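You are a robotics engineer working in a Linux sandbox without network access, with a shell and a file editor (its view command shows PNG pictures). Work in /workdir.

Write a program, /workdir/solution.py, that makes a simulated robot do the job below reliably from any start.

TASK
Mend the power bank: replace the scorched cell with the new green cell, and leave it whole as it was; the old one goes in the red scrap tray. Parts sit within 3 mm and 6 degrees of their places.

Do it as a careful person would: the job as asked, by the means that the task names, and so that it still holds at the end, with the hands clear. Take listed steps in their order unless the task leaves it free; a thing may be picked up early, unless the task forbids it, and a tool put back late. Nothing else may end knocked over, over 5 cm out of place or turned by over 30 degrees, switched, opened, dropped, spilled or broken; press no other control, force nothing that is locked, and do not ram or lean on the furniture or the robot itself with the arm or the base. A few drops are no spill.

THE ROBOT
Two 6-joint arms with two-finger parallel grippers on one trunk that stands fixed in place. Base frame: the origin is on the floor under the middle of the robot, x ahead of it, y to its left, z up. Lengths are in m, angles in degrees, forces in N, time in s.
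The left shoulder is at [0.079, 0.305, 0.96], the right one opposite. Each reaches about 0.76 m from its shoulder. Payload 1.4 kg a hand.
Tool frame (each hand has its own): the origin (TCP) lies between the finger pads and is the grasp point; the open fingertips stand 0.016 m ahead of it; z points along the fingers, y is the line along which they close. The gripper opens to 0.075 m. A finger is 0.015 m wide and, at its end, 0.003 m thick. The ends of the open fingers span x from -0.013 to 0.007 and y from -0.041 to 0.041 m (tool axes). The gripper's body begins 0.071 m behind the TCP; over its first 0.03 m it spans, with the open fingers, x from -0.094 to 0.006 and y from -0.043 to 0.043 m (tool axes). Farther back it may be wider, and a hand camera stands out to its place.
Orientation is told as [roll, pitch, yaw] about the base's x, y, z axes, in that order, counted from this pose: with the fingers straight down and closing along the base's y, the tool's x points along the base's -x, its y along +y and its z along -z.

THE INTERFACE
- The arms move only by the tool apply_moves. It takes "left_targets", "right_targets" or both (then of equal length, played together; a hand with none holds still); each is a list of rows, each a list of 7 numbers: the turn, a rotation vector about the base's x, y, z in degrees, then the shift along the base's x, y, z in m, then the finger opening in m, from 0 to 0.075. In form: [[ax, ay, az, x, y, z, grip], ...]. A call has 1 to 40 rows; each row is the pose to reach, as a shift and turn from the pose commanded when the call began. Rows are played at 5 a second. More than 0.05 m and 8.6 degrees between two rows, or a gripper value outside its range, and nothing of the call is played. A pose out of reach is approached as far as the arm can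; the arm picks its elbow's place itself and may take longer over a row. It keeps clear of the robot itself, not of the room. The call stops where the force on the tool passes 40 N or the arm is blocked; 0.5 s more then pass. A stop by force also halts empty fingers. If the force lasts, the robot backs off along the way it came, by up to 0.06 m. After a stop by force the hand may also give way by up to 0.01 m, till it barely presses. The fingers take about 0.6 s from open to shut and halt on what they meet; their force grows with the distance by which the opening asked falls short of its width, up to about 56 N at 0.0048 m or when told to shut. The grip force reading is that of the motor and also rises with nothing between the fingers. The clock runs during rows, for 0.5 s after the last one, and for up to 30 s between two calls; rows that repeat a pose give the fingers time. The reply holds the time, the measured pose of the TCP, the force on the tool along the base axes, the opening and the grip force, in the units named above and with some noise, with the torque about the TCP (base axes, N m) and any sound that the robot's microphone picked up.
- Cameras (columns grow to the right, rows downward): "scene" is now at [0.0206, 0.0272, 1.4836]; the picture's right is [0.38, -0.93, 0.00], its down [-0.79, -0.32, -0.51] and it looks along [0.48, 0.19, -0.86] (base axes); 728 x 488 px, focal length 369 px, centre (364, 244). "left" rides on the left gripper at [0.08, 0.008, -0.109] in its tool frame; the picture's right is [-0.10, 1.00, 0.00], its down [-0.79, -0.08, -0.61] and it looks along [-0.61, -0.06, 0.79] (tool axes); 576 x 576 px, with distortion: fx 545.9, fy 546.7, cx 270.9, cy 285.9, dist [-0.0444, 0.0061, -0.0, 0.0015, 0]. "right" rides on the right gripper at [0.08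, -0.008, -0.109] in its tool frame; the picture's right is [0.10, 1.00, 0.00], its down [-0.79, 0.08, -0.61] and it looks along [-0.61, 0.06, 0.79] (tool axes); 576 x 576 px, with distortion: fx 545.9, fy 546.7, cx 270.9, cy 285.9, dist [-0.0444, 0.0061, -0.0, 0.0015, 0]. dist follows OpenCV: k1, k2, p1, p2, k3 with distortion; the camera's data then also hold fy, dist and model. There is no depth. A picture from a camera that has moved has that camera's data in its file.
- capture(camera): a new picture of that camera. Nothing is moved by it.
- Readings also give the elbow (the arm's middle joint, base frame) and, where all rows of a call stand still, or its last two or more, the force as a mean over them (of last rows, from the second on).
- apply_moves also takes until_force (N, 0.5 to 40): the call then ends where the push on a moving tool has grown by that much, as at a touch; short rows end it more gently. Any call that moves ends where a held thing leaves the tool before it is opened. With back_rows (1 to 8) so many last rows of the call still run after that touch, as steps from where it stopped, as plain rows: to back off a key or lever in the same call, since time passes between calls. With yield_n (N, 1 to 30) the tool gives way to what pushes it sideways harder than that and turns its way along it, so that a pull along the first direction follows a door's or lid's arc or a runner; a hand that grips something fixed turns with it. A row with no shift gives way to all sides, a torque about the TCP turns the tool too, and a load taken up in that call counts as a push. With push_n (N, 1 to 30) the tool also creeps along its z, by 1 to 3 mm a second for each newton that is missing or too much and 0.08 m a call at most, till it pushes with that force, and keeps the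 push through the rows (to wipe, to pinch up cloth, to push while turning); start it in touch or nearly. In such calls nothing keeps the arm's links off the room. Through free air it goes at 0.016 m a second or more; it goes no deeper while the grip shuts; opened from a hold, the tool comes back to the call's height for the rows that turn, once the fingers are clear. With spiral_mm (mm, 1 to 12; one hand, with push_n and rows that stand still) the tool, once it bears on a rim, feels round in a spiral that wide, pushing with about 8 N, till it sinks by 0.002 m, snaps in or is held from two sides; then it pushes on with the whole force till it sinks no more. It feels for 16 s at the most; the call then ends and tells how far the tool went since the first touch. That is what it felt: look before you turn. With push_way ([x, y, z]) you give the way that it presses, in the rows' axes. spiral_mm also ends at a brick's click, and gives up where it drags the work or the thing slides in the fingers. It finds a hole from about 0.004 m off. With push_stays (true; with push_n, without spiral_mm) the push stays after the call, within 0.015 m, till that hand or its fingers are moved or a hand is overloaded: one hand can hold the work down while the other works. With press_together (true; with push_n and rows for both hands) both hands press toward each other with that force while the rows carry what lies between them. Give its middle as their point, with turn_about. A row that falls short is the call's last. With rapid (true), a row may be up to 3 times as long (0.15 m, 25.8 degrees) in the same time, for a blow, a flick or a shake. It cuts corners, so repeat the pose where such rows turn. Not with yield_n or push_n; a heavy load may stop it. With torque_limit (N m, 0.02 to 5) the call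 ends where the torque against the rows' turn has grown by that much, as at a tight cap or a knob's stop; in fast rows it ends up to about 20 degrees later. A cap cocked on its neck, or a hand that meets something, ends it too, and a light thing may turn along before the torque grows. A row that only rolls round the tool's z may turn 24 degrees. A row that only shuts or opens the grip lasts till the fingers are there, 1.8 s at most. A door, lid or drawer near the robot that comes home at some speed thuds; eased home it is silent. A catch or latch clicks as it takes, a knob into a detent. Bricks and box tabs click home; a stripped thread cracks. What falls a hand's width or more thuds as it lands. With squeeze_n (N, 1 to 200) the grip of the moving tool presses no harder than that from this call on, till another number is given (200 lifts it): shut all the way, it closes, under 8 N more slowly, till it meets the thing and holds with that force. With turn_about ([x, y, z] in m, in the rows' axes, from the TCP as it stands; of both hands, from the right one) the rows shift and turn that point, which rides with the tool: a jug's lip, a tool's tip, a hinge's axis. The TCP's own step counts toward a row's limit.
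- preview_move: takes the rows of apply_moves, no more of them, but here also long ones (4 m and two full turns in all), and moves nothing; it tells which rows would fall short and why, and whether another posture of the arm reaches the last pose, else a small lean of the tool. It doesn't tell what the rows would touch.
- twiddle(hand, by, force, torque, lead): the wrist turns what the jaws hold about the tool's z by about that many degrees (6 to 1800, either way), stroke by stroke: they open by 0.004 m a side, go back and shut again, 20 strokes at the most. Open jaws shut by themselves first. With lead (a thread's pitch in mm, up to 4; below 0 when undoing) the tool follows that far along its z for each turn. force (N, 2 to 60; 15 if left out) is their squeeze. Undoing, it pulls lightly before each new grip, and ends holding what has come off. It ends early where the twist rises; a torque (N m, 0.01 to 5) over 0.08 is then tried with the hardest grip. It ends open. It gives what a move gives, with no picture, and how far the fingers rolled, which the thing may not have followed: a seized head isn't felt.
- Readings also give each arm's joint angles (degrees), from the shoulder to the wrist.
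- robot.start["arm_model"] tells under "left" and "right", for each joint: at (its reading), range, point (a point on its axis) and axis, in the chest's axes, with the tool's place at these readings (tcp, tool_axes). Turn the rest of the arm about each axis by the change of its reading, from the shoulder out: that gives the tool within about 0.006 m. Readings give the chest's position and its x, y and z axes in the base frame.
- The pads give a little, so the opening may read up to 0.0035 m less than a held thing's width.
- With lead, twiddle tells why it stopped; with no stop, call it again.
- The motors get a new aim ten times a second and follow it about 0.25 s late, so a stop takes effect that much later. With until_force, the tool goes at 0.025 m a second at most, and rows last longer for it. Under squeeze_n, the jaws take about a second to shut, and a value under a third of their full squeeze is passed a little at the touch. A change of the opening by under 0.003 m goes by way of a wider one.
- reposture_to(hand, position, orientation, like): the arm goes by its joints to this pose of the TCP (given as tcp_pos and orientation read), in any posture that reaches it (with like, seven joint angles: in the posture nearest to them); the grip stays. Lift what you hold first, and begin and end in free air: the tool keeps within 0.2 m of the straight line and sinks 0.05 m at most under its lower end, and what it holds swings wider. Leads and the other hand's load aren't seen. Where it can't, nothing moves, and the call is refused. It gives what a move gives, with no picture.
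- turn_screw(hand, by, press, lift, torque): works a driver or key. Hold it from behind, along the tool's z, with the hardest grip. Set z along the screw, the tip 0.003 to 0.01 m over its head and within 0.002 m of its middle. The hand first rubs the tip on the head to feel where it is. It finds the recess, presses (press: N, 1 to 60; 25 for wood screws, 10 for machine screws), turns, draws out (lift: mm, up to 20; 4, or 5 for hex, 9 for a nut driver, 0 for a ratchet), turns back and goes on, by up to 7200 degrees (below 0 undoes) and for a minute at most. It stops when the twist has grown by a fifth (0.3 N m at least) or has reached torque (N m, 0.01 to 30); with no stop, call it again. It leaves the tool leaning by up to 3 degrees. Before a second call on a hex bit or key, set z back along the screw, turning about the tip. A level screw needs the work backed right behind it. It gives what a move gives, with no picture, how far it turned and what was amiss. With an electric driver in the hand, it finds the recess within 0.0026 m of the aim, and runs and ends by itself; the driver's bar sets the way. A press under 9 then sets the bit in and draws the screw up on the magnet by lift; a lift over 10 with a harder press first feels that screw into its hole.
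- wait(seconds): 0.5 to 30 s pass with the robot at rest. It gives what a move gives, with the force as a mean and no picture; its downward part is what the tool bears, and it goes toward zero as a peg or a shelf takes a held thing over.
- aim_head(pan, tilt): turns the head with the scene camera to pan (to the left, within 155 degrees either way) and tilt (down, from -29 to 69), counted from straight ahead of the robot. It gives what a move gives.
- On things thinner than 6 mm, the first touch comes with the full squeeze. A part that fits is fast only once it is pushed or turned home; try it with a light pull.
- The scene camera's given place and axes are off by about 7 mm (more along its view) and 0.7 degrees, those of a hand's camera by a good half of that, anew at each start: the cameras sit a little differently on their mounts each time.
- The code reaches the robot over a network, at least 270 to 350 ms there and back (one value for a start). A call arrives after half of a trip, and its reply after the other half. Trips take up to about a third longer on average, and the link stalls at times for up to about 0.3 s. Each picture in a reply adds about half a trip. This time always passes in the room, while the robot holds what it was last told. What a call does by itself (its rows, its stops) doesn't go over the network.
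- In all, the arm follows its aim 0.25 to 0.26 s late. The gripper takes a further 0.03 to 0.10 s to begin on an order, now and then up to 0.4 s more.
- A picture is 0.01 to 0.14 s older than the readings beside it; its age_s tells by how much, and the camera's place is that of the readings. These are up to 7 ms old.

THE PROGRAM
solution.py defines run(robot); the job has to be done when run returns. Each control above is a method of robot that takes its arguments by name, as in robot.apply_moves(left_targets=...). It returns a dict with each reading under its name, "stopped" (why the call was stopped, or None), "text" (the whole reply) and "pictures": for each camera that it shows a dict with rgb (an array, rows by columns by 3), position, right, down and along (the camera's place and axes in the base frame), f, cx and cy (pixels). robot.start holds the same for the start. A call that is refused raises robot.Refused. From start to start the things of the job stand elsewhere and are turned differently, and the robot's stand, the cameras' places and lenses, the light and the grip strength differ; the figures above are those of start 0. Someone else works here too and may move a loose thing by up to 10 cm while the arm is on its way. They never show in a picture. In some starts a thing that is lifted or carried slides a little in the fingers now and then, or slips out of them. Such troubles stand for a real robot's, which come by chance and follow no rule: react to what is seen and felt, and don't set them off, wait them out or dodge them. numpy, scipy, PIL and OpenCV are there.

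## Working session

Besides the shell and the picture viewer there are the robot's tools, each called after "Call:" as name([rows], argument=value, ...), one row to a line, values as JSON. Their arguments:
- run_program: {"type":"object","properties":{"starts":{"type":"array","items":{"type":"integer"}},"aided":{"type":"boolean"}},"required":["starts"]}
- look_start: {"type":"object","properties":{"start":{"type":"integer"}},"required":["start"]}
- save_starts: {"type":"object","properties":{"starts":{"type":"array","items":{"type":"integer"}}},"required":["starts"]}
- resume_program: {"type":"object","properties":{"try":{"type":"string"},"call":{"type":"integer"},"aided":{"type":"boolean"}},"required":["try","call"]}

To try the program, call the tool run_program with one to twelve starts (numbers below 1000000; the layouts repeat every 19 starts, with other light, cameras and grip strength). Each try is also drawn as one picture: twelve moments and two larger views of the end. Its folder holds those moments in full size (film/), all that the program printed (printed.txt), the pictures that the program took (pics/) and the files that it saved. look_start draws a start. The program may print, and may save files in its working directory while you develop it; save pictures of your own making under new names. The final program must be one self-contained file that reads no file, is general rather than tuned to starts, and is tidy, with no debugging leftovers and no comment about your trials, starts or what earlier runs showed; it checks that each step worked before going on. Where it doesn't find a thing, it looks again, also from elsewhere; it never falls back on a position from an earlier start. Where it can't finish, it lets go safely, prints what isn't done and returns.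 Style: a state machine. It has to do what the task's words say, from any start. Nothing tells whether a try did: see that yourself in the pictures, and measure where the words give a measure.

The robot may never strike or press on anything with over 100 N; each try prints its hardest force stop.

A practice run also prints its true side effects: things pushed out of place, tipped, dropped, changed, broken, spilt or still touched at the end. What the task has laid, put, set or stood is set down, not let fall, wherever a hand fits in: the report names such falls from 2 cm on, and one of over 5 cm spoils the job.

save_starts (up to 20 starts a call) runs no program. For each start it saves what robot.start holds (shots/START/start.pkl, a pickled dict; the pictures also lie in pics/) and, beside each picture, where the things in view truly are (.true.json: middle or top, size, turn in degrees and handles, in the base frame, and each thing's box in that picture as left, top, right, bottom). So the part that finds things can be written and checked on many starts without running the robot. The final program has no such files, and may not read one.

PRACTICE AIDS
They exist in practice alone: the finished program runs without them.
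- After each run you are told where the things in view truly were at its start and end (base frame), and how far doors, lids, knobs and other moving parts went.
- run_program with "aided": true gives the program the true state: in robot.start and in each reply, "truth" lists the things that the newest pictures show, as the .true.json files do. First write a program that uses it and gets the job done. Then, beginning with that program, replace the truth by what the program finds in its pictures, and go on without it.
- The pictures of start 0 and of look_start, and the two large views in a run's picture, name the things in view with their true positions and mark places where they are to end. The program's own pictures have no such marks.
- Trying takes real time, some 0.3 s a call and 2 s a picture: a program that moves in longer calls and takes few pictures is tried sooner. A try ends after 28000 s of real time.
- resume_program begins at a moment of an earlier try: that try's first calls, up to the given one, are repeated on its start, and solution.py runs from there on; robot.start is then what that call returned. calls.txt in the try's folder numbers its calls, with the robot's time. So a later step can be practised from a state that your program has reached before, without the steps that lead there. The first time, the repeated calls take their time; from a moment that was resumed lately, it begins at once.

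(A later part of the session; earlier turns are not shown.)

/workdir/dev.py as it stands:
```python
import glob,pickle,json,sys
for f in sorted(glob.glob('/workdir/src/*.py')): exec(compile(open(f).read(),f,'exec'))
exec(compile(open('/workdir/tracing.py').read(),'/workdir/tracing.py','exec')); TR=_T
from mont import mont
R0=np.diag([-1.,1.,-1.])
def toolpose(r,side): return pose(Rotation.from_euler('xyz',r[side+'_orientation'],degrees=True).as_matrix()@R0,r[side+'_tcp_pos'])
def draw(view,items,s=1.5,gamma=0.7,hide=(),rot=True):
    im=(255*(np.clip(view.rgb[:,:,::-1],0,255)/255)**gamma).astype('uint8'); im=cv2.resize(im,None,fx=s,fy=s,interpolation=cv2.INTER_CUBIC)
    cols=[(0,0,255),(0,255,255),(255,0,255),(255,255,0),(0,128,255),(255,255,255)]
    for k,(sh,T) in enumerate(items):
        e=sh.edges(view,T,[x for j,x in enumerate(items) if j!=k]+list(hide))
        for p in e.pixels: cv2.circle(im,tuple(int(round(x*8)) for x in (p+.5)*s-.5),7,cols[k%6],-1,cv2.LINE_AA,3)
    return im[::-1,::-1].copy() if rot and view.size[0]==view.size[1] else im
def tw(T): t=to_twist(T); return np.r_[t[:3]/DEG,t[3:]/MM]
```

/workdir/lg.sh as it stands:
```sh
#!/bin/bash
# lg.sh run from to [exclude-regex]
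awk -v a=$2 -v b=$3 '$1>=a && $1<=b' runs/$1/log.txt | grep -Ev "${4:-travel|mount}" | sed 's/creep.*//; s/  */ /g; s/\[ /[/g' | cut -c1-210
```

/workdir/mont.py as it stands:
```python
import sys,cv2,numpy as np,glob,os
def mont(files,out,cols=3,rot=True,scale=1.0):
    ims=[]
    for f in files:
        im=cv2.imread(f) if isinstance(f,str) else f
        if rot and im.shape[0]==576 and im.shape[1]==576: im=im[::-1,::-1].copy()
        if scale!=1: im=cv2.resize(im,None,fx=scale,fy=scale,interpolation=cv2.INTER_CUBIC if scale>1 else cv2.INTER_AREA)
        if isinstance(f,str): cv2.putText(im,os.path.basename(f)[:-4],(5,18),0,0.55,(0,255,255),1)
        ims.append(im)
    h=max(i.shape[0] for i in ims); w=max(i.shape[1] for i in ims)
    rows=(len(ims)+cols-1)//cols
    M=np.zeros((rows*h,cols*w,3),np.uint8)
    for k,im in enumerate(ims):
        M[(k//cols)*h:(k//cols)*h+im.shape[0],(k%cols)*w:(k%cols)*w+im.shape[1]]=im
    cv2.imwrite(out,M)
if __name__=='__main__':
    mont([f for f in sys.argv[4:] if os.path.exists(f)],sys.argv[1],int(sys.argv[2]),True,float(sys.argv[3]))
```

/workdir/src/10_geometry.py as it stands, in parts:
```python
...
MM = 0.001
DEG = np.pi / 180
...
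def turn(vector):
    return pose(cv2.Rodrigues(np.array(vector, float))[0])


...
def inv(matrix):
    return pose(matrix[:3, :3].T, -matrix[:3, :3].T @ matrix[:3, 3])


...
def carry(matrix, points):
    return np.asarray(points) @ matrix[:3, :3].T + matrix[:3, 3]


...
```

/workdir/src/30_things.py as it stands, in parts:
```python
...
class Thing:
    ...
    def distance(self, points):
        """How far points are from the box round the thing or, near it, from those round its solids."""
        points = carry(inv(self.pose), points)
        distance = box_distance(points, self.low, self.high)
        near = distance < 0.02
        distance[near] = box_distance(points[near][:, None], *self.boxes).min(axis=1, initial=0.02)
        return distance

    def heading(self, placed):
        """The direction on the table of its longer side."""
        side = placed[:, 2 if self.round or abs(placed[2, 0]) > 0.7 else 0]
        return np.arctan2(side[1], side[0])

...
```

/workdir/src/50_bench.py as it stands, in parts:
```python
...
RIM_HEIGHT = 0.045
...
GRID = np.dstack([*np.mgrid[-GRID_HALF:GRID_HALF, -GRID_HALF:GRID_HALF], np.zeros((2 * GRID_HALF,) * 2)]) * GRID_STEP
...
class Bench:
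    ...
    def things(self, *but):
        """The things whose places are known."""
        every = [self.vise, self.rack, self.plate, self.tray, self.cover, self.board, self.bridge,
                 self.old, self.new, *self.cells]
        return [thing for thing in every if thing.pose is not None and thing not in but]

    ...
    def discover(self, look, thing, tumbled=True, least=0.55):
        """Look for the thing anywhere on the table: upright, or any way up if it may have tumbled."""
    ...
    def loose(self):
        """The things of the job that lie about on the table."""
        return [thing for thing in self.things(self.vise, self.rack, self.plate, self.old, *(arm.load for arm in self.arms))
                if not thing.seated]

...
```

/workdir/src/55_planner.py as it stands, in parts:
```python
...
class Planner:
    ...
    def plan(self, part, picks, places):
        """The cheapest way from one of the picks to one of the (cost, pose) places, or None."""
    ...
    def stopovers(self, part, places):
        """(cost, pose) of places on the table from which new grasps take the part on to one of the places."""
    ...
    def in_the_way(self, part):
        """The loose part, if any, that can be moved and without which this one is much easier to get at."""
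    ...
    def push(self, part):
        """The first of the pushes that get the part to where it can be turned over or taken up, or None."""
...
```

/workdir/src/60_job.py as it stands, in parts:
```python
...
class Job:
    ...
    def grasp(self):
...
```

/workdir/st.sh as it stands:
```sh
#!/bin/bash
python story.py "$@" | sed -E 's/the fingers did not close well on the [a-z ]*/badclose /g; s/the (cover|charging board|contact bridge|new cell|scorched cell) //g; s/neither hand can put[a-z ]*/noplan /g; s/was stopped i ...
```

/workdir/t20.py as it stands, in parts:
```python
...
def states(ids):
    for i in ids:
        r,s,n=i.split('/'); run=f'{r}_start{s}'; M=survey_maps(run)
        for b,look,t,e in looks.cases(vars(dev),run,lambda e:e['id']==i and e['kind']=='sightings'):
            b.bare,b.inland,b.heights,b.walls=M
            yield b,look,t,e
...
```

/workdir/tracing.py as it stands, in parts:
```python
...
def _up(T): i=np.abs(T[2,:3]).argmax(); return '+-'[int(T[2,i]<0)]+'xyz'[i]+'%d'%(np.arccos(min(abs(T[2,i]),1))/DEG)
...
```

Call:
run_program(starts=[262,263,264,265,266,267,268,269,270,272,276,277], aided=true)

```text
start 262: the program ran to its end; ended at 568 s after 153 calls; force stops 0; side effects: pb cover on the floor; picture: runs/028_start262/film.png
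truly, at the start (base frame, m): new green cell middle [0.449, -0.176, 0.763], turned 121.0 degrees; blue cover middle [0.53, -0.18, 0.807], turned -90.0 degrees; red scrap tray top [0.45, 0.02, 0.734], turned -90.0 degrees; red scrap tray middle [0.45, 0.02, 0.742], turned -90.0 degrees; white cell holder middle [0.46, -0.36, 0.739], turned -90.0 degrees
truly, at the end (base frame, m): new green cell middle [0.449, -0.176, 0.763], turned 121.0 degrees; red scrap tray top [0.45, 0.02, 0.734], turned -90.0 degrees; white cell holder middle [0.46, -0.36, 0.739], turned -90.0 degrees; red scrap tray middle [0.45, 0.02, 0.742], turned -90.0 degrees
left 8

start 263: the program ran to its end; ended at 714 s after 224 calls; force stops 0; side effects: none; picture: runs/028_start263/film.png
truly, at the start (base frame, m): new green cell middle [0.624, 0.029, 0.763], turned 75.0 degrees; blue cover middle [0.502, 0.247, 0.807], turned -45.0 degrees; red scrap tray top [0.453, 0.131, 0.734], turned -78.0 degrees; red scrap tray middle [0.453, 0.131, 0.742], turned -78.0 degrees; white cell holder middle [0.58, 0.071, 0.739], turned -45.0 degrees
truly, at the end (base frame, m): new green cell middle [0.649, 0.017, 0.739], turned 32.0 degrees
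left 4

start 264: the program ran to its end; ended at 878 s after 384 calls; force stops 0; side effects: none; picture: runs/028_start264/film.png
truly, at the start (base frame, m): new green cell middle [0.405, -0.122, 0.763], turned -22.0 degrees; blue cover middle [0.48, -0.13, 0.807], turned -90.0 degrees; red scrap tray top [0.4, 0.07, 0.734], turned -90.0 degrees; red scrap tray middle [0.4, 0.07, 0.742], turned -90.0 degrees; white cell holder middle [0.41, -0.31, 0.739], turned -90.0 degrees; power bank leaflet middle [0.668, -0.146, 0.863], turned -93.0 degrees
truly, at the end (base frame, m): new green cell middle [0.48, -0.141, 0.783], turned 31.0 degrees; blue cover middle [0.48, -0.13, 0.807], turned -90.0 degrees; red scrap tray top [0.4, 0.07, 0.734], turned -90.0 degrees; white cell holder middle [0.41, -0.31, 0.739], turned -90.0 degrees; red scrap tray middle [0.4, 0.07, 0.742], turned -90.0 degrees
left 0

start 265: the program ran to its end; ended at 968 s after 230 calls; force stops 0; side effects: pb cover on the floor; picture: runs/028_start265/film.png
truly, at the start (base frame, m): new green cell middle [0.482, 0.334, 0.763], turned -37.0 degrees; blue cover middle [0.431, 0.318, 0.807], turned -45.0 degrees; red scrap tray top [0.233, 0.403, 0.734], turned -45.0 degrees; red scrap tray middle [0.233, 0.403, 0.742], turned -45.0 degrees; power bank leaflet middle [0.584, 0.557, 0.863], turned -52.0 degrees; white cell holder middle [0.509, 0.141, 0.739], turned -45.0 degrees; silver lens adapter middle [0.064, 0.665, 0.742], turned -45.0 degrees
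truly, at the end (base frame, m): 
left 8

start 266: the program ran to its end; ended at 718 s after 229 calls; force stops 0; side effects: none; picture: runs/028_start266/film.png
truly, at the start (base frame, m): new green cell middle [0.456, 0.149, 0.763], turned -107.0 degrees; blue cover middle [0.467, 0.283, 0.807], turned -45.0 degrees; red scrap tray top [0.269, 0.368, 0.734], turned -45.0 degrees; red scrap tray middle [0.269, 0.368, 0.742], turned -45.0 degrees; power bank leaflet middle [0.614, 0.469, 0.863], turned -50.0 degrees; silver lens adapter middle [0.099, 0.629, 0.742], turned -45.0 degrees; zoom lens middle [0.042, 0.686, 0.776], turned -45.0 degrees; blue camera middle [0.103, 0.746, 0.75], turned -45.0 degrees
truly, at the end (base frame, m): new green cell middle [0.454, 0.178, 0.739], turned -179.0 degrees; green cell middle [0.489, 0.261, 0.783], turned -45.0 degrees; orange contact bridge middle [0.45, 0.048, 0.734], turned -45.0 degrees; blue cover middle [0.359, 0.162, 0.769], turned -75.0 degrees
left 4

start 267: the program ran to its end; ended at 1290 s after 498 calls; force stops 0; side effects: none; picture: runs/028_start267/film.png
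truly, at the start (base frame, m): new green cell middle [0.495, 0.121, 0.763], turned 28.0 degrees; blue cover middle [0.48, -0.03, 0.807], turned -90.0 degrees; red scrap tray top [0.354, -0.076, 0.734], turned 15.0 degrees; red scrap tray middle [0.354, -0.076, 0.742], turned 15.0 degrees; white cell holder middle [0.41, -0.21, 0.739], turned -90.0 degrees
truly, at the end (base frame, m): green cell middle [0.48, 0.002, 0.783], turned -90.0 degrees; green cell middle [0.48, -0.02, 0.783], turned -90.0 degrees; new green cell middle [0.481, -0.041, 0.783], turned -101.0 degrees; green cell middle [0.48, -0.061, 0.783], turned -90.0 degrees; charging board middle [0.48, -0.03, 0.834], turned -90.0 degrees; scorched cell middle [0.353, -0.074, 0.767], turned -86.0 degrees; red scrap tray top [0.354, -0.077, 0.734], turned 15.0 degrees; white cell holder middle [0.41, -0.21, 0.739], turned -90.0 degrees; red scrap tray middle [0.354, -0.077, 0.742], turned 15.0 degrees
left 0

start 268: the program ran to its end; ended at 314 s after 97 calls; force stops 0; side effects: pb cover on the floor; picture: runs/028_start268/film.png
truly, at the start (base frame, m): new green cell middle [0.457, 0.403, 0.763], turned 137.0 degrees; blue cover middle [0.431, 0.247, 0.807], turned -45.0 degrees; red scrap tray top [0.233, 0.332, 0.734], turned -45.0 degrees; red scrap tray middle [0.233, 0.332, 0.742], turned -45.0 degrees; power bank leaflet middle [0.584, 0.496, 0.863], turned -53.0 degrees; white cell holder middle [0.509, 0.071, 0.739], turned -45.0 degrees; silver lens adapter middle [0.064, 0.594, 0.742], turned -45.0 degrees
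truly, at the end (base frame, m): blue cover middle [0.321, 0.318, 0.015], turned -47.0 degrees
left 8

start 269: the program ran to its end; ended at 1205 s after 462 calls; force stops 0; side effects: none; picture: runs/028_start269/film.png
truly, at the start (base frame, m): new green cell middle [0.29, -0.147, 0.763], turned 127.0 degrees; blue cover middle [0.48, -0.03, 0.807], turned -90.0 degrees; red scrap tray top [0.4, 0.17, 0.734], turned -90.0 degrees; red scrap tray middle [0.4, 0.17, 0.742], turned -90.0 degrees; white cell holder middle [0.41, -0.21, 0.739], turned -90.0 degrees; power bank leaflet middle [0.693, -0.106, 0.863], turned -70.0 degrees
truly, at the end (base frame, m): green cell middle [0.48, 0.002, 0.783], turned -90.0 degrees; green cell middle [0.48, -0.019, 0.783], turned -90.0 degrees; new green cell middle [0.48, -0.04, 0.783], turned 104.0 degrees; orange contact bridge middle [0.48, -0.03, 0.82], turned -90.0 degrees; charging board middle [0.48, -0.03, 0.834], turned -90.0 degrees; blue cover middle [0.48, -0.03, 0.807], turned -90.0 degrees; scorched cell middle [0.402, 0.177, 0.767], turned -89.0 degrees; white cell holder middle [0.41, -0.21, 0.739], turned -90.0 degrees
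left 0

start 270: the program ran to its end; ended at 1230 s after 456 calls; force stops 0; side effects: none; picture: runs/028_start270/film.png
truly, at the start (base frame, m): new green cell middle [0.511, -0.172, 0.763], turned 179.0 degrees; blue cover middle [0.48, -0.03, 0.807], turned -90.0 degrees; red scrap tray top [0.4, 0.17, 0.734], turned -90.0 degrees; white cell holder middle [0.41, -0.21, 0.739], turned -90.0 degrees; red scrap tray middle [0.4, 0.17, 0.742], turned -90.0 degrees; power bank leaflet middle [0.702, -0.124, 0.863], turned -71.0 degrees
truly, at the end (base frame, m): blue cover middle [0.57, 0.141, 0.769], turned -122.0 degrees; red scrap tray middle [0.4, 0.17, 0.742], turned -90.0 degrees; white cell holder middle [0.41, -0.21, 0.739], turned -90.0 degrees
left 1

start 272: the program ran to its end; ended at 933 s after 400 calls; force stops 0; side effects: none; picture: runs/028_start272/film.png
truly, at the start (base frame, m): new green cell middle [0.43, 0.131, 0.763], turned 168.0 degrees; blue cover middle [0.431, 0.247, 0.807], turned -45.0 degrees; red scrap tray top [0.233, 0.332, 0.734], turned -45.0 degrees; red scrap tray middle [0.233, 0.332, 0.742], turned -45.0 degrees; white cell holder middle [0.509, 0.071, 0.739], turned -45.0 degrees; power bank leaflet middle [0.635, 0.406, 0.863], turned -64.0 degrees
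truly, at the end (base frame, m): blue cover middle [0.431, 0.247, 0.807], turned -45.0 degrees; power bank leaflet middle [0.635, 0.406, 0.863], turned -64.0 degrees
left 0

start 276: the program ran to its end; ended at 1051 s after 350 calls; force stops 0; side effects: none; picture: runs/028_start276/film.png
truly, at the start (base frame, m): new green cell middle [0.606, 0.275, 0.763], turned 98.0 degrees; blue cover middle [0.502, 0.247, 0.807], turned -45.0 degrees; red scrap tray top [0.457, 0.122, 0.734], turned 162.0 degrees; red scrap tray middle [0.457, 0.122, 0.742], turned 162.0 degrees; white cell holder middle [0.58, 0.071, 0.739], turned -45.0 degrees
truly, at the end (base frame, m): new green cell middle [0.63, 0.319, 0.739], turned 149.0 degrees; green cell middle [0.524, 0.225, 0.783], turned -45.0 degrees
left 4

start 277: the program ran to its end; ended at 1263 s after 496 calls; force stops 0; side effects: none; picture: runs/028_start277/film.png
truly, at the start (base frame, m): new green cell middle [0.489, 0.32, 0.763], turned -81.0 degrees; blue cover middle [0.431, 0.247, 0.807], turned -45.0 degrees; red scrap tray top [0.353, 0.195, 0.734], turned -60.0 degrees; red scrap tray middle [0.353, 0.195, 0.742], turned -60.0 degrees; white cell holder middle [0.509, 0.071, 0.739], turned -45.0 degrees; power bank leaflet middle [0.556, 0.483, 0.863], turned -43.0 degrees; silver lens adapter middle [0.064, 0.594, 0.742], turned -45.0 degrees; zoom lens middle [0.007, 0.651, 0.776], turned -45.0 degrees
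truly, at the end (base frame, m): blue cover middle [0.431, 0.247, 0.807], turned -45.0 degrees; scorched cell middle [0.353, 0.195, 0.767], turned -41.0 degrees; red scrap tray top [0.353, 0.195, 0.734], turned -60.0 degrees; power bank leaflet middle [0.558, 0.487, 0.863], turned -42.0 degrees; red scrap tray middle [0.353, 0.195, 0.742], turned -60.0 degrees
left 0
```

```bash
cd /workdir && ./st.sh 028 | cut -c1-700
```

```text
# 028_start262 cpu 187 
  27 DROP cover [1 -154 151] !31 slip (+y0 m0.77 [-37 -204 15]) l15>+y40 !51 gone (+y0 m0.78 [-31 -208 18]) l14>+y40 (+y0 m0.78 [-31 -207 18]) l17>+y40 (+y1 m0.78 [-30 -208 18]) l18>-z33 SHOVE@79 !83 slip 
  The cover is nowhere to be seen.
# 028_start263 cpu 350 
  25 DROP cover [-157 100 149] !28 slip (-y0 m0.79 [-187 135 14]) l1>-z40 SHOVE@45 (-z0 m0.63 [-131 -121 38]) l20>-x0 (-x0 m0.85 [-166 -98 58]) l7>+z0 (+z0 m0.52 [48 -117 38]) l5>+z0 
  199 DROP new cell [210 -57 70] !202 slip (+y2 m0.88 [267 -59 10]) !212 noplan (+y2 m0.87 [267 -59 10]) (+y2 m0.88 [267 -59 11])
# 028_start264 cpu 220 
  28 DROP cover [3 -158 111] !32 slip (+z0 m0.77 [56 -168 39]) r2>+z0 (+z0 m0.46 [-204 -82 37]) r2>+z0 
  147 DROP new cell [-0 -71 92] !151 slip (+y0 m0.83 [-116 -103 10]) r46>+x0 (+x0 m0.83 [68 -103 9]) r25>+z0 (+z0 m0.82 [156 18 32]) r2>+z0 
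  328 DROP cover [1 -181 74] !332 slip (+z0 m0.74 [10 -183 38]) r1>+z0
# 028_start265 cpu 364 (+z0 m0.69 [25 46 32]) l1>+z0 
  29 DROP cover [47 -143 146] !33 slip (+z0 m0.72 [25 46 32]) r24>-z25 !76 gone (+y0 m0.92 [114 -206 13]) l13>-z40 (+y0 m0.81 [115 -208 14]) l14>-z40 (+y0 m0.81 [114 -208 14]) l14>-z32 (+y0 m0.82 [114 -207 14]) l15>-z32 (+y0 m0.82 [115 -208 14]) l17>-z40 (+y0 m0.81 [114 -208 14]) l18>-z32 (+y0 m0.81 [114 -208 14]) l18>-z32 SHOVE@159 !163 slip 
  The cover is nowhere to be seen.
# 028_start266 cpu 696 
  27 DROP cover [-172 65 158] !31 slip (-y0 m0.74 [-216 90 15]) l3>-y41 SHOVE@48 (-z0 m0.51 [-18 -155 39]) l37>-x0 (-x0 m0.67 [-16 -153 58]) l18>+z0 (-x0 m0.63 [-17 -153 58]) l3>+z0 (+z0 m0.66 [-201 -80 37]) l2>+z0 
  203 DROP new cell [90 -106 59] !207 slip (-y0 m0.74 [66 -84 9]) !217 noplan (-y0 m0.74 [66 -84 9]) (-y0 m0.76 [66 -84 8])
# 028_start267 cpu 415 
  25 DROP cover [-89 -96 155] !29 slip (-y7 m0.85 [-85 -92 21]) r5>-z41 SHOVE@52 
  58 MOVED scrap tray (-z0 m0.55 [-116 -156 39]) r27>+x0 
  89 MOVED scrap tray (+x0 m0.67 [-99 -130 58]) l9>+z0 !123 the left arm  16 (left hand) (+x0 m0.76 [-113 -108 57]) l10>+z0 (+z0 m0.61 [45 -126 37]) r5>+z0 
  241 DROP new cell [-129 22 68] !245 slip (+y0 m0.88 [-154 13 8]) l42>+x0 (+x0 m0.80 [-241 30 8]) l29>+z0 !286 gone (+x0 m0.80 [-181 -12 9]) l34>+z0 (+z0 m0.81 [-216 16 31]) l6>+z0 
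  443 DROP cover [-139 -90 87] !446 slip (+z0 m0.75 [-122 -89 40]) r3>+z0
# 028_start268 cpu 77 
  27 DROP cover [-4 -137 129] !31 slip 
  The cover is nowhere to be seen.
# 028_start269 cpu 427 
  26 DROP cover [-16 -108 119] !30 slip (-y0 m0.81 [51 -91 15]) r23>-z24 SHOVE@47 (-z0 m0.65 [-32 -152 39]) l31>-x0 (-x0 m0.64 [-25 -129 58]) r13>+z0 (+z1 m0.60 [-211 -79 38]) r3>+z0 
  210 DROP new cell [115 -171 72] !215 slip (-y0 m0.87 [80 -182 9]) r38>+x0 !228 gone (+x0 m0.88 [154 -181 9]) r38>+x0 (+x0 m0.72 [215 -152 9]) r26>+z0 (+z0 m0.86 [115 -113 32]) r3>+z0 
  402 DROP cover [200 48 51] (+z0 m0.83 [60 -146 39]) r2>+z0
# 028_start270 cpu 492 
  25 DROP cover [3 -106 102] !29 slip (-y0 m0.69 [42 -97 14]) r20>-z25 SHOVE@45 (-z0 m0.58 [-1 -130 39]) r27>+x0 (+x0 m0.60 [113 -161 57]) r12>+z0 !93 a place is out of the right arm's reach (+x2 m0.58 [126 -156 64]) r5>+z0 
  137 MOVED cover (+z1 m0.62 [-208 -78 37]) r4>+z0 
  205 DROP new cell [122 31 87] !208 slip (-y0 m0.81 [109 4 9]) r40>+x0 (+x0 m0.85 [158 -153 9]) l23>+z0 (+z0 m0.68 [-135 -173 30]) r4>+z0 (+z0 m0.68 [-138 -175 34]) r4>+z0 
  399 DROP cover [-189 87 53] !402 the left arm  9 (left hand): (+z1 m0.80 [-173 93 38]) l18>+z0 !423 there is no clear way for the left arm
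# 028_start272 cpu 228 
  25 DROP cover [-124 111 107] !29 slip (+z0 m0.78 [-103 153 40]) l1>+z0 
  133 DROP new cell [73 -95 71] !137 slip (+y0 m0.79 [37 -119 10]) l69>+x0 (+x0 m0.88 [161 38 8]) l46>+x0 (+x0 m0.88 [170 29 8]) l38>+z0 (+z0 m0.85 [171 31 32]) l3>+z0 
  348 DROP cover [-20 -119 102] !352 slip (+z0 m0.60 [-25 -97 39]) l1>+z0
# 028_start276 cpu 942 (+z0 m0.85 [58 92 32]) l2>+z0 
  30 DROP cover [-97 -112 148] !34 slip (-y0 m0.71 [-72 -115 14]) r8>-z33 SHOVE@56 !75 nostay (-y0 m0.76 [-72 -107 15]) r4>-z41 SHOVE@87 !106 nostay (-y0 m0.75 [-72 -113 15]) r4>-z41 SHOVE@116 !135 nostay (-y11 m0.86 [-69 -120 27]) r6>-z42 SHOVE@147 !165 nostay (-y12 m0.87 [-67 -116 27]) l5>-y42 SHOVE@178 (-z0 m0.65 [-201 17 37]) l21>-x0 (-x0 m0.67 [-149 -107 57]) l8>+z0 (+z0 m0.50 [60 -120 38]) l3>+z0 
  324 DROP new cell [43 100 77] !328 slip (-y0 m0.88 [40 141 9]) !338 noplan (-y0 m0.89 [40 141 8]) (-y0 m0.84 [40 141 8])
# 028_start277 cpu 392 (+z0 m0.77 [-10 91 32]) l2>+z0 
  34 DROP cover [-198 -8 126] !38 slip (+y0 m0.75 [-255 -25 16]) l4>-z40 SHOVE@54 (-z0 m0.63 [-199 12 38]) l24>-x0 !87 the left arm  8 (left hand): (-z0 m0.65 [-191 21 38]) l24>-x0 (-x0 m0.48 [-195 0 58]) l9>+z0 (+z0 m0.57 [-19 -93 37]) l2>+z0 
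  230 DROP new cell [-10 88 87] !233 slip (+y0 m0.82 [-10 127 9]) l93>+x0 (+x0 m0.81 [183 51 9]) l59>+x0 (+x0 m0.70 [-154 -106 10]) l30>+z0 (+z0 m0.84 [155 92 32]) l3>+z0 
  444 DROP cover [127 -155 85] !447 slip (+z0 m0.79 [137 -148 39]) l0>+z0
```

```bash
cd /workdir && cat t20.py looks.py; ./lg.sh 028_start270 397 430 "mount|vise|next_step|recover|choose" | head -60
```

```text
from dev import *
import dev,looks,time
from dev import _up
dev.trace=lambda *a:None
def survey_maps(run):
    for b,look,t,e in looks.cases(vars(dev),run,lambda e:e['state']=='survey' and e['name']=='new cell'):
        b.map_table(look); b.discover(look,t,tumbled=False); b.map_heights(look); return b.bare,b.inland,b.heights,b.walls
def states(ids):
    for i in ids:
        r,s,n=i.split('/'); run=f'{r}_start{s}'; M=survey_maps(run)
        for b,look,t,e in looks.cases(vars(dev),run,lambda e:e['id']==i and e['kind']=='sightings'):
            b.bare,b.inland,b.heights,b.walls=M
            yield b,look,t,e
if __name__=='__main__':
  for b,look,t,e in states(sys.argv[1:]):
    b.discover(look,t); P=Planner(b); t0=time.time()
    ease=lambda: min(((round(p.cost,1),p.arm.side,round(p.grasp.opening/MM)) for p in P.turnovers(t,t.pose)+P.picks(t,t.pose)),default=None)
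    print(e['id'],t.name,_up(t.pose),(carry(t.pose,t.middle)/MM).round(),'hd',round(t.heading(t.pose)/DEG),'true',e['true'] and (e['true'][0]/MM).round(),'walls',np.round(b.walls,2),ease(),round(time.time()-t0))
    for o in b.loose():
        if o is not t and o.distance(carry(t.pose,t.middle)[None])[0]<.12:
            p,o.pose=o.pose,None; print('    without',o.name,ease()); o.pose=p
# dump (at run time or in a replay) and reload what a fit saw
import pickle,numpy as np
TH=('plate','tray','cover','board','bridge','old','new')
N={'cover':'blue cover','charging board':'charging board','contact bridge':'orange contact bridge','scorched cell':'scorched cell','new cell':'new green cell','scrap tray':'red scrap tray'}
def dump(f,robot,state,kind,b,t,look,guess=None):
    cam=list(robot.last['pictures'])[0] if robot.last.get('pictures') else None
    c=[x for x in robot.start.get('truth') or [] if x['name']=='blue cover']; u=[x for x in robot.last.get('truth') or [] if x['name']==N.get(t.name) and 'centre' in x]; true=None
    if c and u:
        a=np.radians(c[0]['yaw']); R=np.array([[np.cos(a),np.sin(a),0],[-np.sin(a),np.cos(a),0],[0,0,1]]); true=(R@(np.array(u[0]['centre'])-[*c[0]['centre'][:2],.73]),u[0]['yaw']-c[0]['yaw'],u[0]['tilt'])
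    pickle.dump(dict(n=robot.n,cam=cam,state=state,kind=kind,name=t.name,camera=look.camera,doubt=look.doubt(np.eye(4)),guess=guess,true=true,bare=np.packbits(b.bare),inland=b.inland.astype('f2'),heights=b.heights.astype('f2'),cells=[c.seat for c in b.cells],
        things={k:{a:getattr(getattr(b,k),a) for a in('pose','last_pose','hints','seat','seated') if hasattr(getattr(b,k),a)} for k in TH},
        arms=[{**{k:getattr(a,k) for k in('joints','gap','pose','mount','base','hold','first_hold')},'load':a.load and a.load.name} for a in b.arms]),f); f.flush()
def cases(G,pattern,want=lambda e:True):
    import glob,types,cv2
    def raw(p):
        with open(p,'rb') as f:
            while True:
                try: yield pickle.load(f)
                except EOFError: return
    for d in sorted(glob.glob(f'runs/{pattern}*/looks.pkl')):
        d=d[:-10]; D=[e for e in raw(d+'/looks.pkl') if e.update(id=d[5:8]+'/'+d.split('start')[1]+'/'+str(e['n'])) or want(e)]
        if not D: continue
        L=list(raw(d+'/rec.pkl'))
        def pics(n): return {k:{**p,'rgb':cv2.imdecode(p['rgb'],1)} for k,p in L[n][2]['pictures'].items()}
        b=G['Bench'](types.SimpleNamespace(start={**L[0][2],'pictures':pics(0)})); cells=b.cells; by={getattr(b,k).name:getattr(b,k) for k in TH}
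        for e in D:
            for k,v in e['things'].items(): vars(getattr(b,k)).update(v)
            b.cells=[c for c in cells if any(np.allclose(c.seat,s) for s in e['cells'])]
            b.bare=np.unpackbits(e['bare'])[:62500].reshape(250,250)>0; b.inland=e['inland'].astype(float) if 'inland' in e else np.where(np.linalg.norm(G['GRID'],axis=2)<.2,0,G['depth_within'](~b.bare)); b.heights=e['heights'].astype(float)
            for a,v in zip(b.arms,e['arms']): vars(a).update(v); a.load=by.get(a.load)
            view=G['View'](pics(e['n'])[e['cam']]); inv,adj=G['inv'],G['adjoint']
            if e['cam']=='scene': own=[(s,inv(e['camera'])@p) for a in b.arms for s,p in a.outline()]; doubt=lambda p,e=e:e['doubt']
            else: a=[a for a in b.arms if a.side==e['cam']][0]; own=[(G['hand_shape'](a.side,round(a.gap*2000)/2),inv(a.mount))]; doubt=lambda p,e=e:adj(inv(p))@e['doubt']@adj(inv(p)).T
            yield b,G['Look'](view,e['camera'],own,doubt),by.get(e['name']),e
if __name__=='__main__':
    import sys,types,io,contextlib
    from rec import *
    for p in sys.argv[1:]:
        m=types.ModuleType('sol'); sys.modules['sol']=m; G=m.__dict__
        exec(compile(open(p+'/solution.py').read(),'sol','exec'),G); r=Replay(p+'/rec.pkl'); f=open(p+'/looks.pkl','wb'); st=[None]
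        def trace(kind,*a):
            if kind=='state': st[0]=a[1].__name__
            if kind in('measure','sightings'): dump(f,r,st[0],kind,*a[:3],a[3] if kind=='measure' else None)
        G['trace']=trace
        try:
            with contextlib.redirect_stdout(io.StringIO()): G['Job'](r).run()
        except End as e: print(p,e)
 397 measure scrap tray True 0.87 24 [-0.04 -0. 0.06 -0.31 0.72 -0.19] mid [-200.3 -77.96 10.79] TRUE [-200. -80. 12.] yaw 0.0 tilt 0
 397 plan cover 12.72 left tool z [-0.21 0.13 -0.97] at [3.47 0.11 67.55] goal +z0 [0. 0. -30. 0. -156. 0.]
 397 == carry_over cover in the power bank cpu 429
 397 travel left 0.09 [10.93 10.93 14.19]
 398 mv l 9 t 1073.1 [-190.8 79.7 80.8] F [-5.9, 3.7, 0.4] gap 29.5 32.2 
 398 travel left 0.1 [12.46 11.38 11.38]
 399 mv l 12 t 1076.8 [-190. 79.4 80.8] F [-1.8, 1.0, -1.1] gap 29.5 32.7 
 399 DROP cover [-189. 87. 53.]
 400 mv l 5 t 1078.7 [-190.3 79.5 81.2] F [-1.8, 0.0, -0.7] gap 60.5 0.1 
 401 mv l 5 t 1081.6 [-191.1 80.8 82.2] F [1.3, 0.0, -0.3] gap 29.8 33.6 
 401 travel left 0.14 [12.8 12.8 19.99]
 402 mv l 40 t 1085.8 [-189.7 83.6 179.8] F [2.3, -2.2, 1.0] gap 0.0 44.6 stopped in row 9 (left hand): the held thing left the tool; the commanded pose is now the measured one
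 402 TROUBLE the left arm was stopped in row 9 (left hand): the held thing left the tool; the commanded pose is now the measured one
 402 == take_stock cover in the power bank cpu 431
 403 mv l 2 t 1087.2 [-190.8 83.4 180.5] F [-1.2, 0.3, 0.5] gap 0.0 44.5 
 404 mv l 5 t 1089.1 [-191.9 82.8 177.9] F [-0.8, 0.5, -0.6] gap 51.8 0.1 
 405 mv l 8 t 1091.6 [-200.3 73.9 220.4] F [0.3, -0.2, -1.2] gap 51.8 0.0 
 405 travel left 0.0 [153.52 57.18 58.86]
 406 mv l 29 t 1098.6 [-378.2 -204.6 277.5] F [0.6, 0.4, 0.1] gap 51.8 0.1 
 408 measure scrap tray True 0.88 24 [-0.04 -0. 0.1 -0.31 0.67 -0.22] mid [-200.3 -78. 10.75] TRUE [-200. -80. 12.] yaw 0.0 tilt 0
 408 == search cover in the power bank cpu 432
 410 sightings cover | +z0 s1.29 m0.94 [-171. 92. 39.] | +z0 s1.24 m0.88 [-171. 93. 39.] TRUE [-172. 92. 39.] yaw -32.0 tilt 0
 410 travel left 0.02 [57.9 19.42 19.42]
 411 mv l 23 t 1113.9 [-237.8 80.9 110.2] F [0.8, 0.2, -0.8] gap 74.7 0.0 
 412 sightings cover | +z1 s1.40 m0.80 [-173. 93. 38.] | +z1 s1.40 m0.80 [-173. 93. 38.] TRUE [-172. 92. 39.] yaw -32.0 tilt 0
 412 plan cover 18.4 left tool z [-0.19 0.15 -0.97] at [3.05 0. 66.57] goal +z0 [0. 0. -30. 0. -156. 0.]
 412 == approach cover in the power bank cpu 444
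 412 travel left 0.0 [16.92 16.92 38.87]
 413 mv l 16 t 1125.2 [-174.1 92.1 127.9] F [-2.2, 1.2, -0.1] gap 51.8 0.0 
 414 measure cover True 0.87 162 [-0.11 -0.37 0.39 0.86 -0.57 -2.97] mid [-172.2 92.07 35.35] TRUE [-172. 92. 39.] yaw -32.0 tilt 0
 415 mv l 8 t 1128.6 [-172.2 89.4 75.5] F [-2.5, 1.7, 0.6] gap 51.8 0.0 
 416 mv l 2 t 1129.9 [-171. 91.1 79.3] F [3.8, -1.8, 0.0] gap 51.8 0.1 
 417 measure cover True 0.84 193 [-0.16 0.57 -0.11 -1.19 -0.21 1.51] mid [-172.99 92.39 36.83] TRUE [-172. 92. 39.] yaw -32.0 tilt 0
 418 mv l 3 t 1132.3 [-171.6 90.6 64.6] F [1.8, -0.1, -0.6] gap 51.8 0.1 
 418 == grasp cover in the power bank cpu 445
 419 mv l 5 t 1134.3 [-171.7 90.4 65.5] F [-1.5, 0.8, 0.6] gap 29.5 33.5 
 419 too high 1.16
 419 == lift cover in the power bank cpu 445
 420 mv l 8 t 1136.8 [-172.1 89.4 80.3] F [-1.0, 0.5, -0.6] gap 29.5 34.0 
 421 hold cover 0.75 [0.26 0.17 0.07 0.29 -0.06 0.41] 0.75 [0.41 0.17 0.11 0.28 -0.08 0.42] mid [-174.13 91.12 51.38] TRUE [-173. 91. 53.] yaw -32.0 tilt 0
 421 == replan cover in the power bank cpu 445
 423 measure scrap tray True 0.87 24 [-0.04 -0. -0.02 -0.11 0.2 -0.22] mid [-200.41 -77.79 10.53] TRUE [-200. -80. 12.] yaw 0.0 tilt 0
 423 plan cover 12.73 left tool z [-0.19 0.14 -0.97] at [3.11 -0.13 68.06] goal +z0 [0. 0. -30. 0. -156. 0.]
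 423 == carry_over cover in the power bank cpu 446
 423 travel left 13.85 [11.11 -6.23 17.47]
 423 TROUBLE there is no clear way for the left arm
 423 == replan cover in the power bank cpu 448
 425 measure scrap tray True 0.87 24 [-0.04 -0. -0.01 -0.07 0.13 -0.23] mid [-200.37 -77.86 10.52] TRUE [-200. -80. 12.] yaw 0.0 tilt 0
 425 plan cover 12.8 left tool z [-0.19 0.14 -0.97] at [3.11 -0.13 68.06] goal +z0 [0. 0. 0. -44. -176. 0.]
 425 == carry_over cover in the power bank cpu 449
 425 travel left 6.19 [11.11 -4.7 19.98]
 425 TROUBLE there is no clear way for the left arm
 425 == replan cover in the power bank cpu 451
 427 measure scrap tray True 0.87 24 [-0.04 -0. -0.05 -0.05 0.16 -0.23] mid [-200.35 -77.83 10.52] TRUE [-200. -80. 12.] yaw 0.0 tilt 0
 427 plan cover 13.73 left tool z [-0.19 0.14 -0.97] at [3.11 -0.13 68.06] goal +z0 [0. 0. -30. 0. -156. 0.]
 427 == carry_over cover in the power bank cpu 452
 427 travel left 13.85 [11.11 -6.23 17.47]
 427 TROUBLE there is no clear way for the left arm
 427 == replan cover in the power bank cpu 454
 429 measure scrap tray True 0.87 24 [-0.04 -0. -0.01 -0.05 0.16 -0.23] mid [-200.35 -77.83 10.52] TRUE [-200. -80. 12.] yaw 0.0 tilt 0
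```

```bash
cd /workdir && f(){ ls runs/$1/f0*.jpg | tail -$2 | head -$3; }; python mont.py v/a.png 3 0.42 $(f 028_start263 2 1) $(f 028_start266 2 1) $(f 028_start276 2 1) $(f 028_start263 1 1) $(f 028_start266 1 1) $(f 028_start276 1 1)
```

```text
(no output)
```

View /workdir/v/a.png

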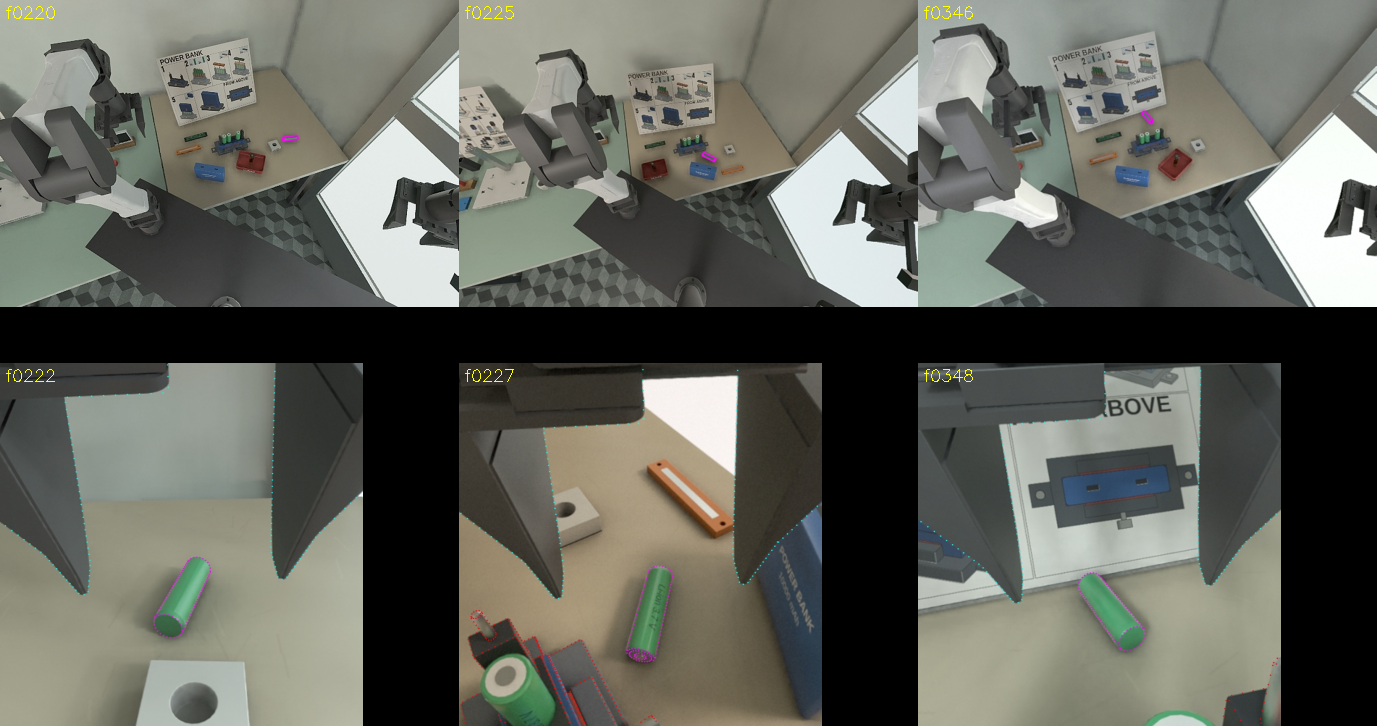

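```bash
cd /workdir && cat dev.py && cat > t39.py <<'E'
from t20 import *
for b,look,t,e in states(sys.argv[1:]):
    b.discover(look,t); P=Planner(b); t0=time.time()
    picks=P.picks(t,t.pose)
    print(e['id'],t.name,_up(t.pose),(carry(t.pose,t.middle)/MM).round(),'hd',round(t.heading(t.pose)/DEG),'walls',np.round(b.walls,2),'shoulders',[(a.shoulder/MM).round() for a in b.arms])
    for p in sorted(picks,key=first)[:8]: print('   ',round(p.cost,1),p.arm.side,round(p.grasp.width/MM),round(p.grasp.slack/MM),'toolz',(p.source@inv(p.grasp.hold))[:3,2],'in part',inv(p.grasp.hold)[:3,2],inv(p.grasp.hold)[:3,0],(inv(p.grasp.hold)[:3,3]/MM).round())
    places=[(0,t.seat@turn(Z*s)) for s in ((0,np.pi) if t.round else (0,))]
    S=P.stopovers(t,places); print('  stops',len(S),'finite',sum(c<np.inf for c,_ in S),round(time.time()-t0))
    pl=P.plan(t,picks,S); print('  plan',pl and (round(pl.cost,1),pl.arm.side,_up(pl.goal),(carry(pl.goal,t.middle)/MM).round(),round(t.heading(pl.goal)/DEG)))
    pl=P.push(t); print('  push',pl and (round(pl.cost,1),pl.arm.side,(carry(pl.goal,t.middle)/MM).round()),'in way',(P.in_the_way(t) or t).name,round(time.time()-t0))
E
export OMP_NUM_THREADS=1 OPENBLAS_NUM_THREADS=1; (python t39.py 028/263/222 > o1.txt 2>&1 &  python t39.py 028/266/227 028/276/348 > o2.txt 2>&1; wait); cat o1.txt o2.txt
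```

```text
import glob,pickle,json,sys
for f in sorted(glob.glob('/workdir/src/*.py')): exec(compile(open(f).read(),f,'exec'))
exec(compile(open('/workdir/tracing.py').read(),'/workdir/tracing.py','exec')); TR=_T
from mont import mont
R0=np.diag([-1.,1.,-1.])
def toolpose(r,side): return pose(Rotation.from_euler('xyz',r[side+'_orientation'],degrees=True).as_matrix()@R0,r[side+'_tcp_pos'])
def draw(view,items,s=1.5,gamma=0.7,hide=(),rot=True):
    im=(255*(np.clip(view.rgb[:,:,::-1],0,255)/255)**gamma).astype('uint8'); im=cv2.resize(im,None,fx=s,fy=s,interpolation=cv2.INTER_CUBIC)
    cols=[(0,0,255),(0,255,255),(255,0,255),(255,255,0),(0,128,255),(255,255,255)]
    for k,(sh,T) in enumerate(items):
        e=sh.edges(view,T,[x for j,x in enumerate(items) if j!=k]+list(hide))
        for p in e.pixels: cv2.circle(im,tuple(int(round(x*8)) for x in (p+.5)*s-.5),7,cols[k%6],-1,cv2.LINE_AA,3)
    return im[::-1,::-1].copy() if rot and view.size[0]==view.size[1] else im
def tw(T): t=to_twist(T); return np.r_[t[:3]/DEG,t[3:]/MM]
Traceback (most recent call last):
  File "/workdir/t39.py", line 5, in <module>
    print(e['id'],t.name,_up(t.pose),(carry(t.pose,t.middle)/MM).round(),'hd',round(t.heading(t.pose)/DEG),'walls',np.round(b.walls,2),'shoulders',[(a.shoulder/MM).round() for a in b.arms])
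                         ^^^
NameError: name '_up' is not defined
Traceback (most recent call last):
  File "/workdir/t39.py", line 5, in <module>
    print(e['id'],t.name,_up(t.pose),(carry(t.pose,t.middle)/MM).round(),'hd',round(t.heading(t.pose)/DEG),'walls',np.round(b.walls,2),'shoulders',[(a.shoulder/MM).round() for a in b.arms])
                         ^^^
NameError: name '_up' is not defined
```

```bash
cd /workdir && sed -i '1a from dev import _up' t39.py; export OMP_NUM_THREADS=1 OPENBLAS_NUM_THREADS=1; (python t39.py 028/263/222 > o1.txt 2>&1 &  python t39.py 028/266/227 028/276/348 > o2.txt 2>&1; wait); cat o1.txt o2.txt | sed 's/  */ /g'
```

```text
028/263/222 new cell +y2 [267. -59. 11.] hd -13 walls [-0.52 0.45] shoulders [array([-335., -260., 189.]), array([ 92., -682., 189.])]
 stops 192 finite 62 60
 plan None
 push None in way new cell 99
028/266/227 new cell -y0 [ 66. -84. 8.] hd 136 walls [-0.49 0.46] shoulders [array([-309., -281., 189.]), array([ 115., -706., 189.])]
 7.7 left 18 22 toolz [-0.19 0.18 -0.97] in part [-0.97 0. 0.26] [0.26 0. 0.97] [11. 0. 29.]
 8.7 left 18 22 toolz [-0.19 0.18 -0.97] in part [-0.97 0. 0.26] [0.26 0. 0.97] [11. 0. 11.]
 9.0 left 18 22 toolz [-0.19 0.18 -0.97] in part [-0.97 0. 0.26] [0.26 0. 0.97] [11. 0. 48.]
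 10.6 left 18 22 toolz [ 0.12 -0.12 -0.98] in part [-0.98 0. -0.17] [-0.17 0. 0.98] [11. 0. 36.]
 11.5 left 18 22 toolz [ 0.12 -0.12 -0.98] in part [-0.98 0. -0.17] [-0.17 0. 0.98] [11. 0. 18.]
 13.6 right 18 22 toolz [-0.41 0.4 -0.82] in part [-0.82 0. 0.57] [-0.57 -0. -0.82] [11. -0. 4.]
 14.9 left 18 22 toolz [-0.12 0.12 -0.98] in part [-0.98 0. 0.17] [-0.17 -0. -0.98] [11. -0. 10.]
 16.3 left 65 22 toolz [ 0.12 0.12 -0.98] in part [-0.98 0.17 -0. ] [-0.17 -0.98 0. ] [11. -4. 33.]
 stops 192 finite 62 56
 plan None
 push None in way new cell 190
028/276/348 new cell -y0 [ 40. 141. 8.] hd 104 walls [-0.52 0.46] shoulders [array([-338., -268., 189.]), array([ 84., -695., 189.])]
 20.1 left 65 22 toolz [ 0.55 0.15 -0.82] in part [-0.82 0.57 -0. ] [-0.57 -0.82 0. ] [ 11. -10. 33.]
 25.1 left 65 8 toolz [ 0.55 0.15 -0.82] in part [-0.82 0.57 -0. ] [-0.57 -0.82 0. ] [ 11. -10. 33.]
 stops 192 finite 52 58
 plan None
 push None in way new cell 241
```

```bash
cd /workdir && cat > t40.py <<'E'
from t20 import *
from dev import _up
import collections
for b,look,t,e in states(sys.argv[1:]):
    b.discover(look,t); P=Planner(b); t0=time.time()
    print(e['id'],[(o.name,(carry(o.pose,o.middle)/MM).round()) for o in b.loose()])
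    places=[(0,t.seat@turn(Z*s)) for s in ((0,np.pi) if t.round else (0,))]
    S=P.stopovers(t,places); D=collections.defaultdict(list)
    for c,p in S: D[_up(p)[:2],tuple((carry(p,t.middle)[:2]/MM/40).round()*40)].append(c)
    for k,v in sorted(D.items()):
        if k[0]!='-x': print('  ',k[0],np.array(k[1]),len(v),np.round(min(v)))
    im=np.zeros((250,250,3),np.uint8); im[b.bare]=(200,200,200); im[b.heights>0]=(0,200,200); im[b.heights>=RIM_HEIGHT]=(0,0,200)
    for o in b.things(b.plate): im[o.distance(GRID+0.005*Z)<0.002]=(200,0,0)
    cv2.imwrite(f"v/m{e['id'].split('/')[1]}.png",cv2.resize(im.transpose(1,0,2)[::-1],None,fx=2,fy=2,interpolation=0))
E
export OMP_NUM_THREADS=1 OPENBLAS_NUM_THREADS=1; (python t40.py 028/263/222 > o1.txt 2>&1 &  python t40.py 028/266/227 > o2.txt 2>&1; wait); cat o1.txt o2.txt | sed 's/  */ /g; s/array//g'; python mont.py v/a.png 2 1 v/m263.png v/m266.png
```

```text
028/263/222 [('scrap tray', ([ 48., -113., 11.])), ('cover', ([-129., -120., 40.])), ('charging board', ([-138., 91., 9.])), ('contact bridge', ([-186., 36., 6.])), ('new cell', ([267., -59., 11.]))]
 +x [ 160. -160.] 2 inf
 +x [160. 40.] 2 81.0
 +x [160. 80.] 6 45.0
 +x [160. 120.] 6 52.0
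 +x [ 200. -160.] 4 inf
 +x [200. 40.] 8 46.0
 +x [200. 80.] 2 inf
 +x [200. 120.] 4 inf
 +x [240. 40.] 6 81.0
 +x [240. 80.] 8 inf
 +z [160. 40.] 12 16.0
 +z [160. 80.] 12 17.0
 +z [200. 80.] 12 40.0
 +z [240. 0.] 12 19.0
 -z [160. 40.] 12 inf
 -z [160. 80.] 12 inf
 -z [200. 80.] 12 inf
 -z [240. 0.] 12 inf
028/266/227 [('scrap tray', ([-198., -79., 13.])), ('cover', ([ 8., -161., 39.])), ('charging board', ([-174., 63., 8.])), ('contact bridge', ([ 153., -179., 7.])), ('new cell', ([ 66., -84., 8.]))]
 +x [160. 40.] 2 55.0
 +x [200. 0.] 2 inf
 +x [200. 40.] 8 48.0
 +x [200. 80.] 2 52.0
 +x [240. 0.] 6 inf
 +x [240. 40.] 6 49.0
 +x [240. 80.] 10 64.0
 +x [240. 120.] 4 inf
 +x [280. -80.] 2 72.0
 +x [280. -40.] 6 inf
 +z [-120. -200.] 12 14.0
 +z [160. 0.] 12 15.0
 +z [200. 80.] 12 18.0
 +z [240. 0.] 12 17.0
 -z [-120. -200.] 12 inf
 -z [160. 0.] 12 inf
 -z [200. 80.] 12 inf
 -z [240. 0.] 12 inf
```

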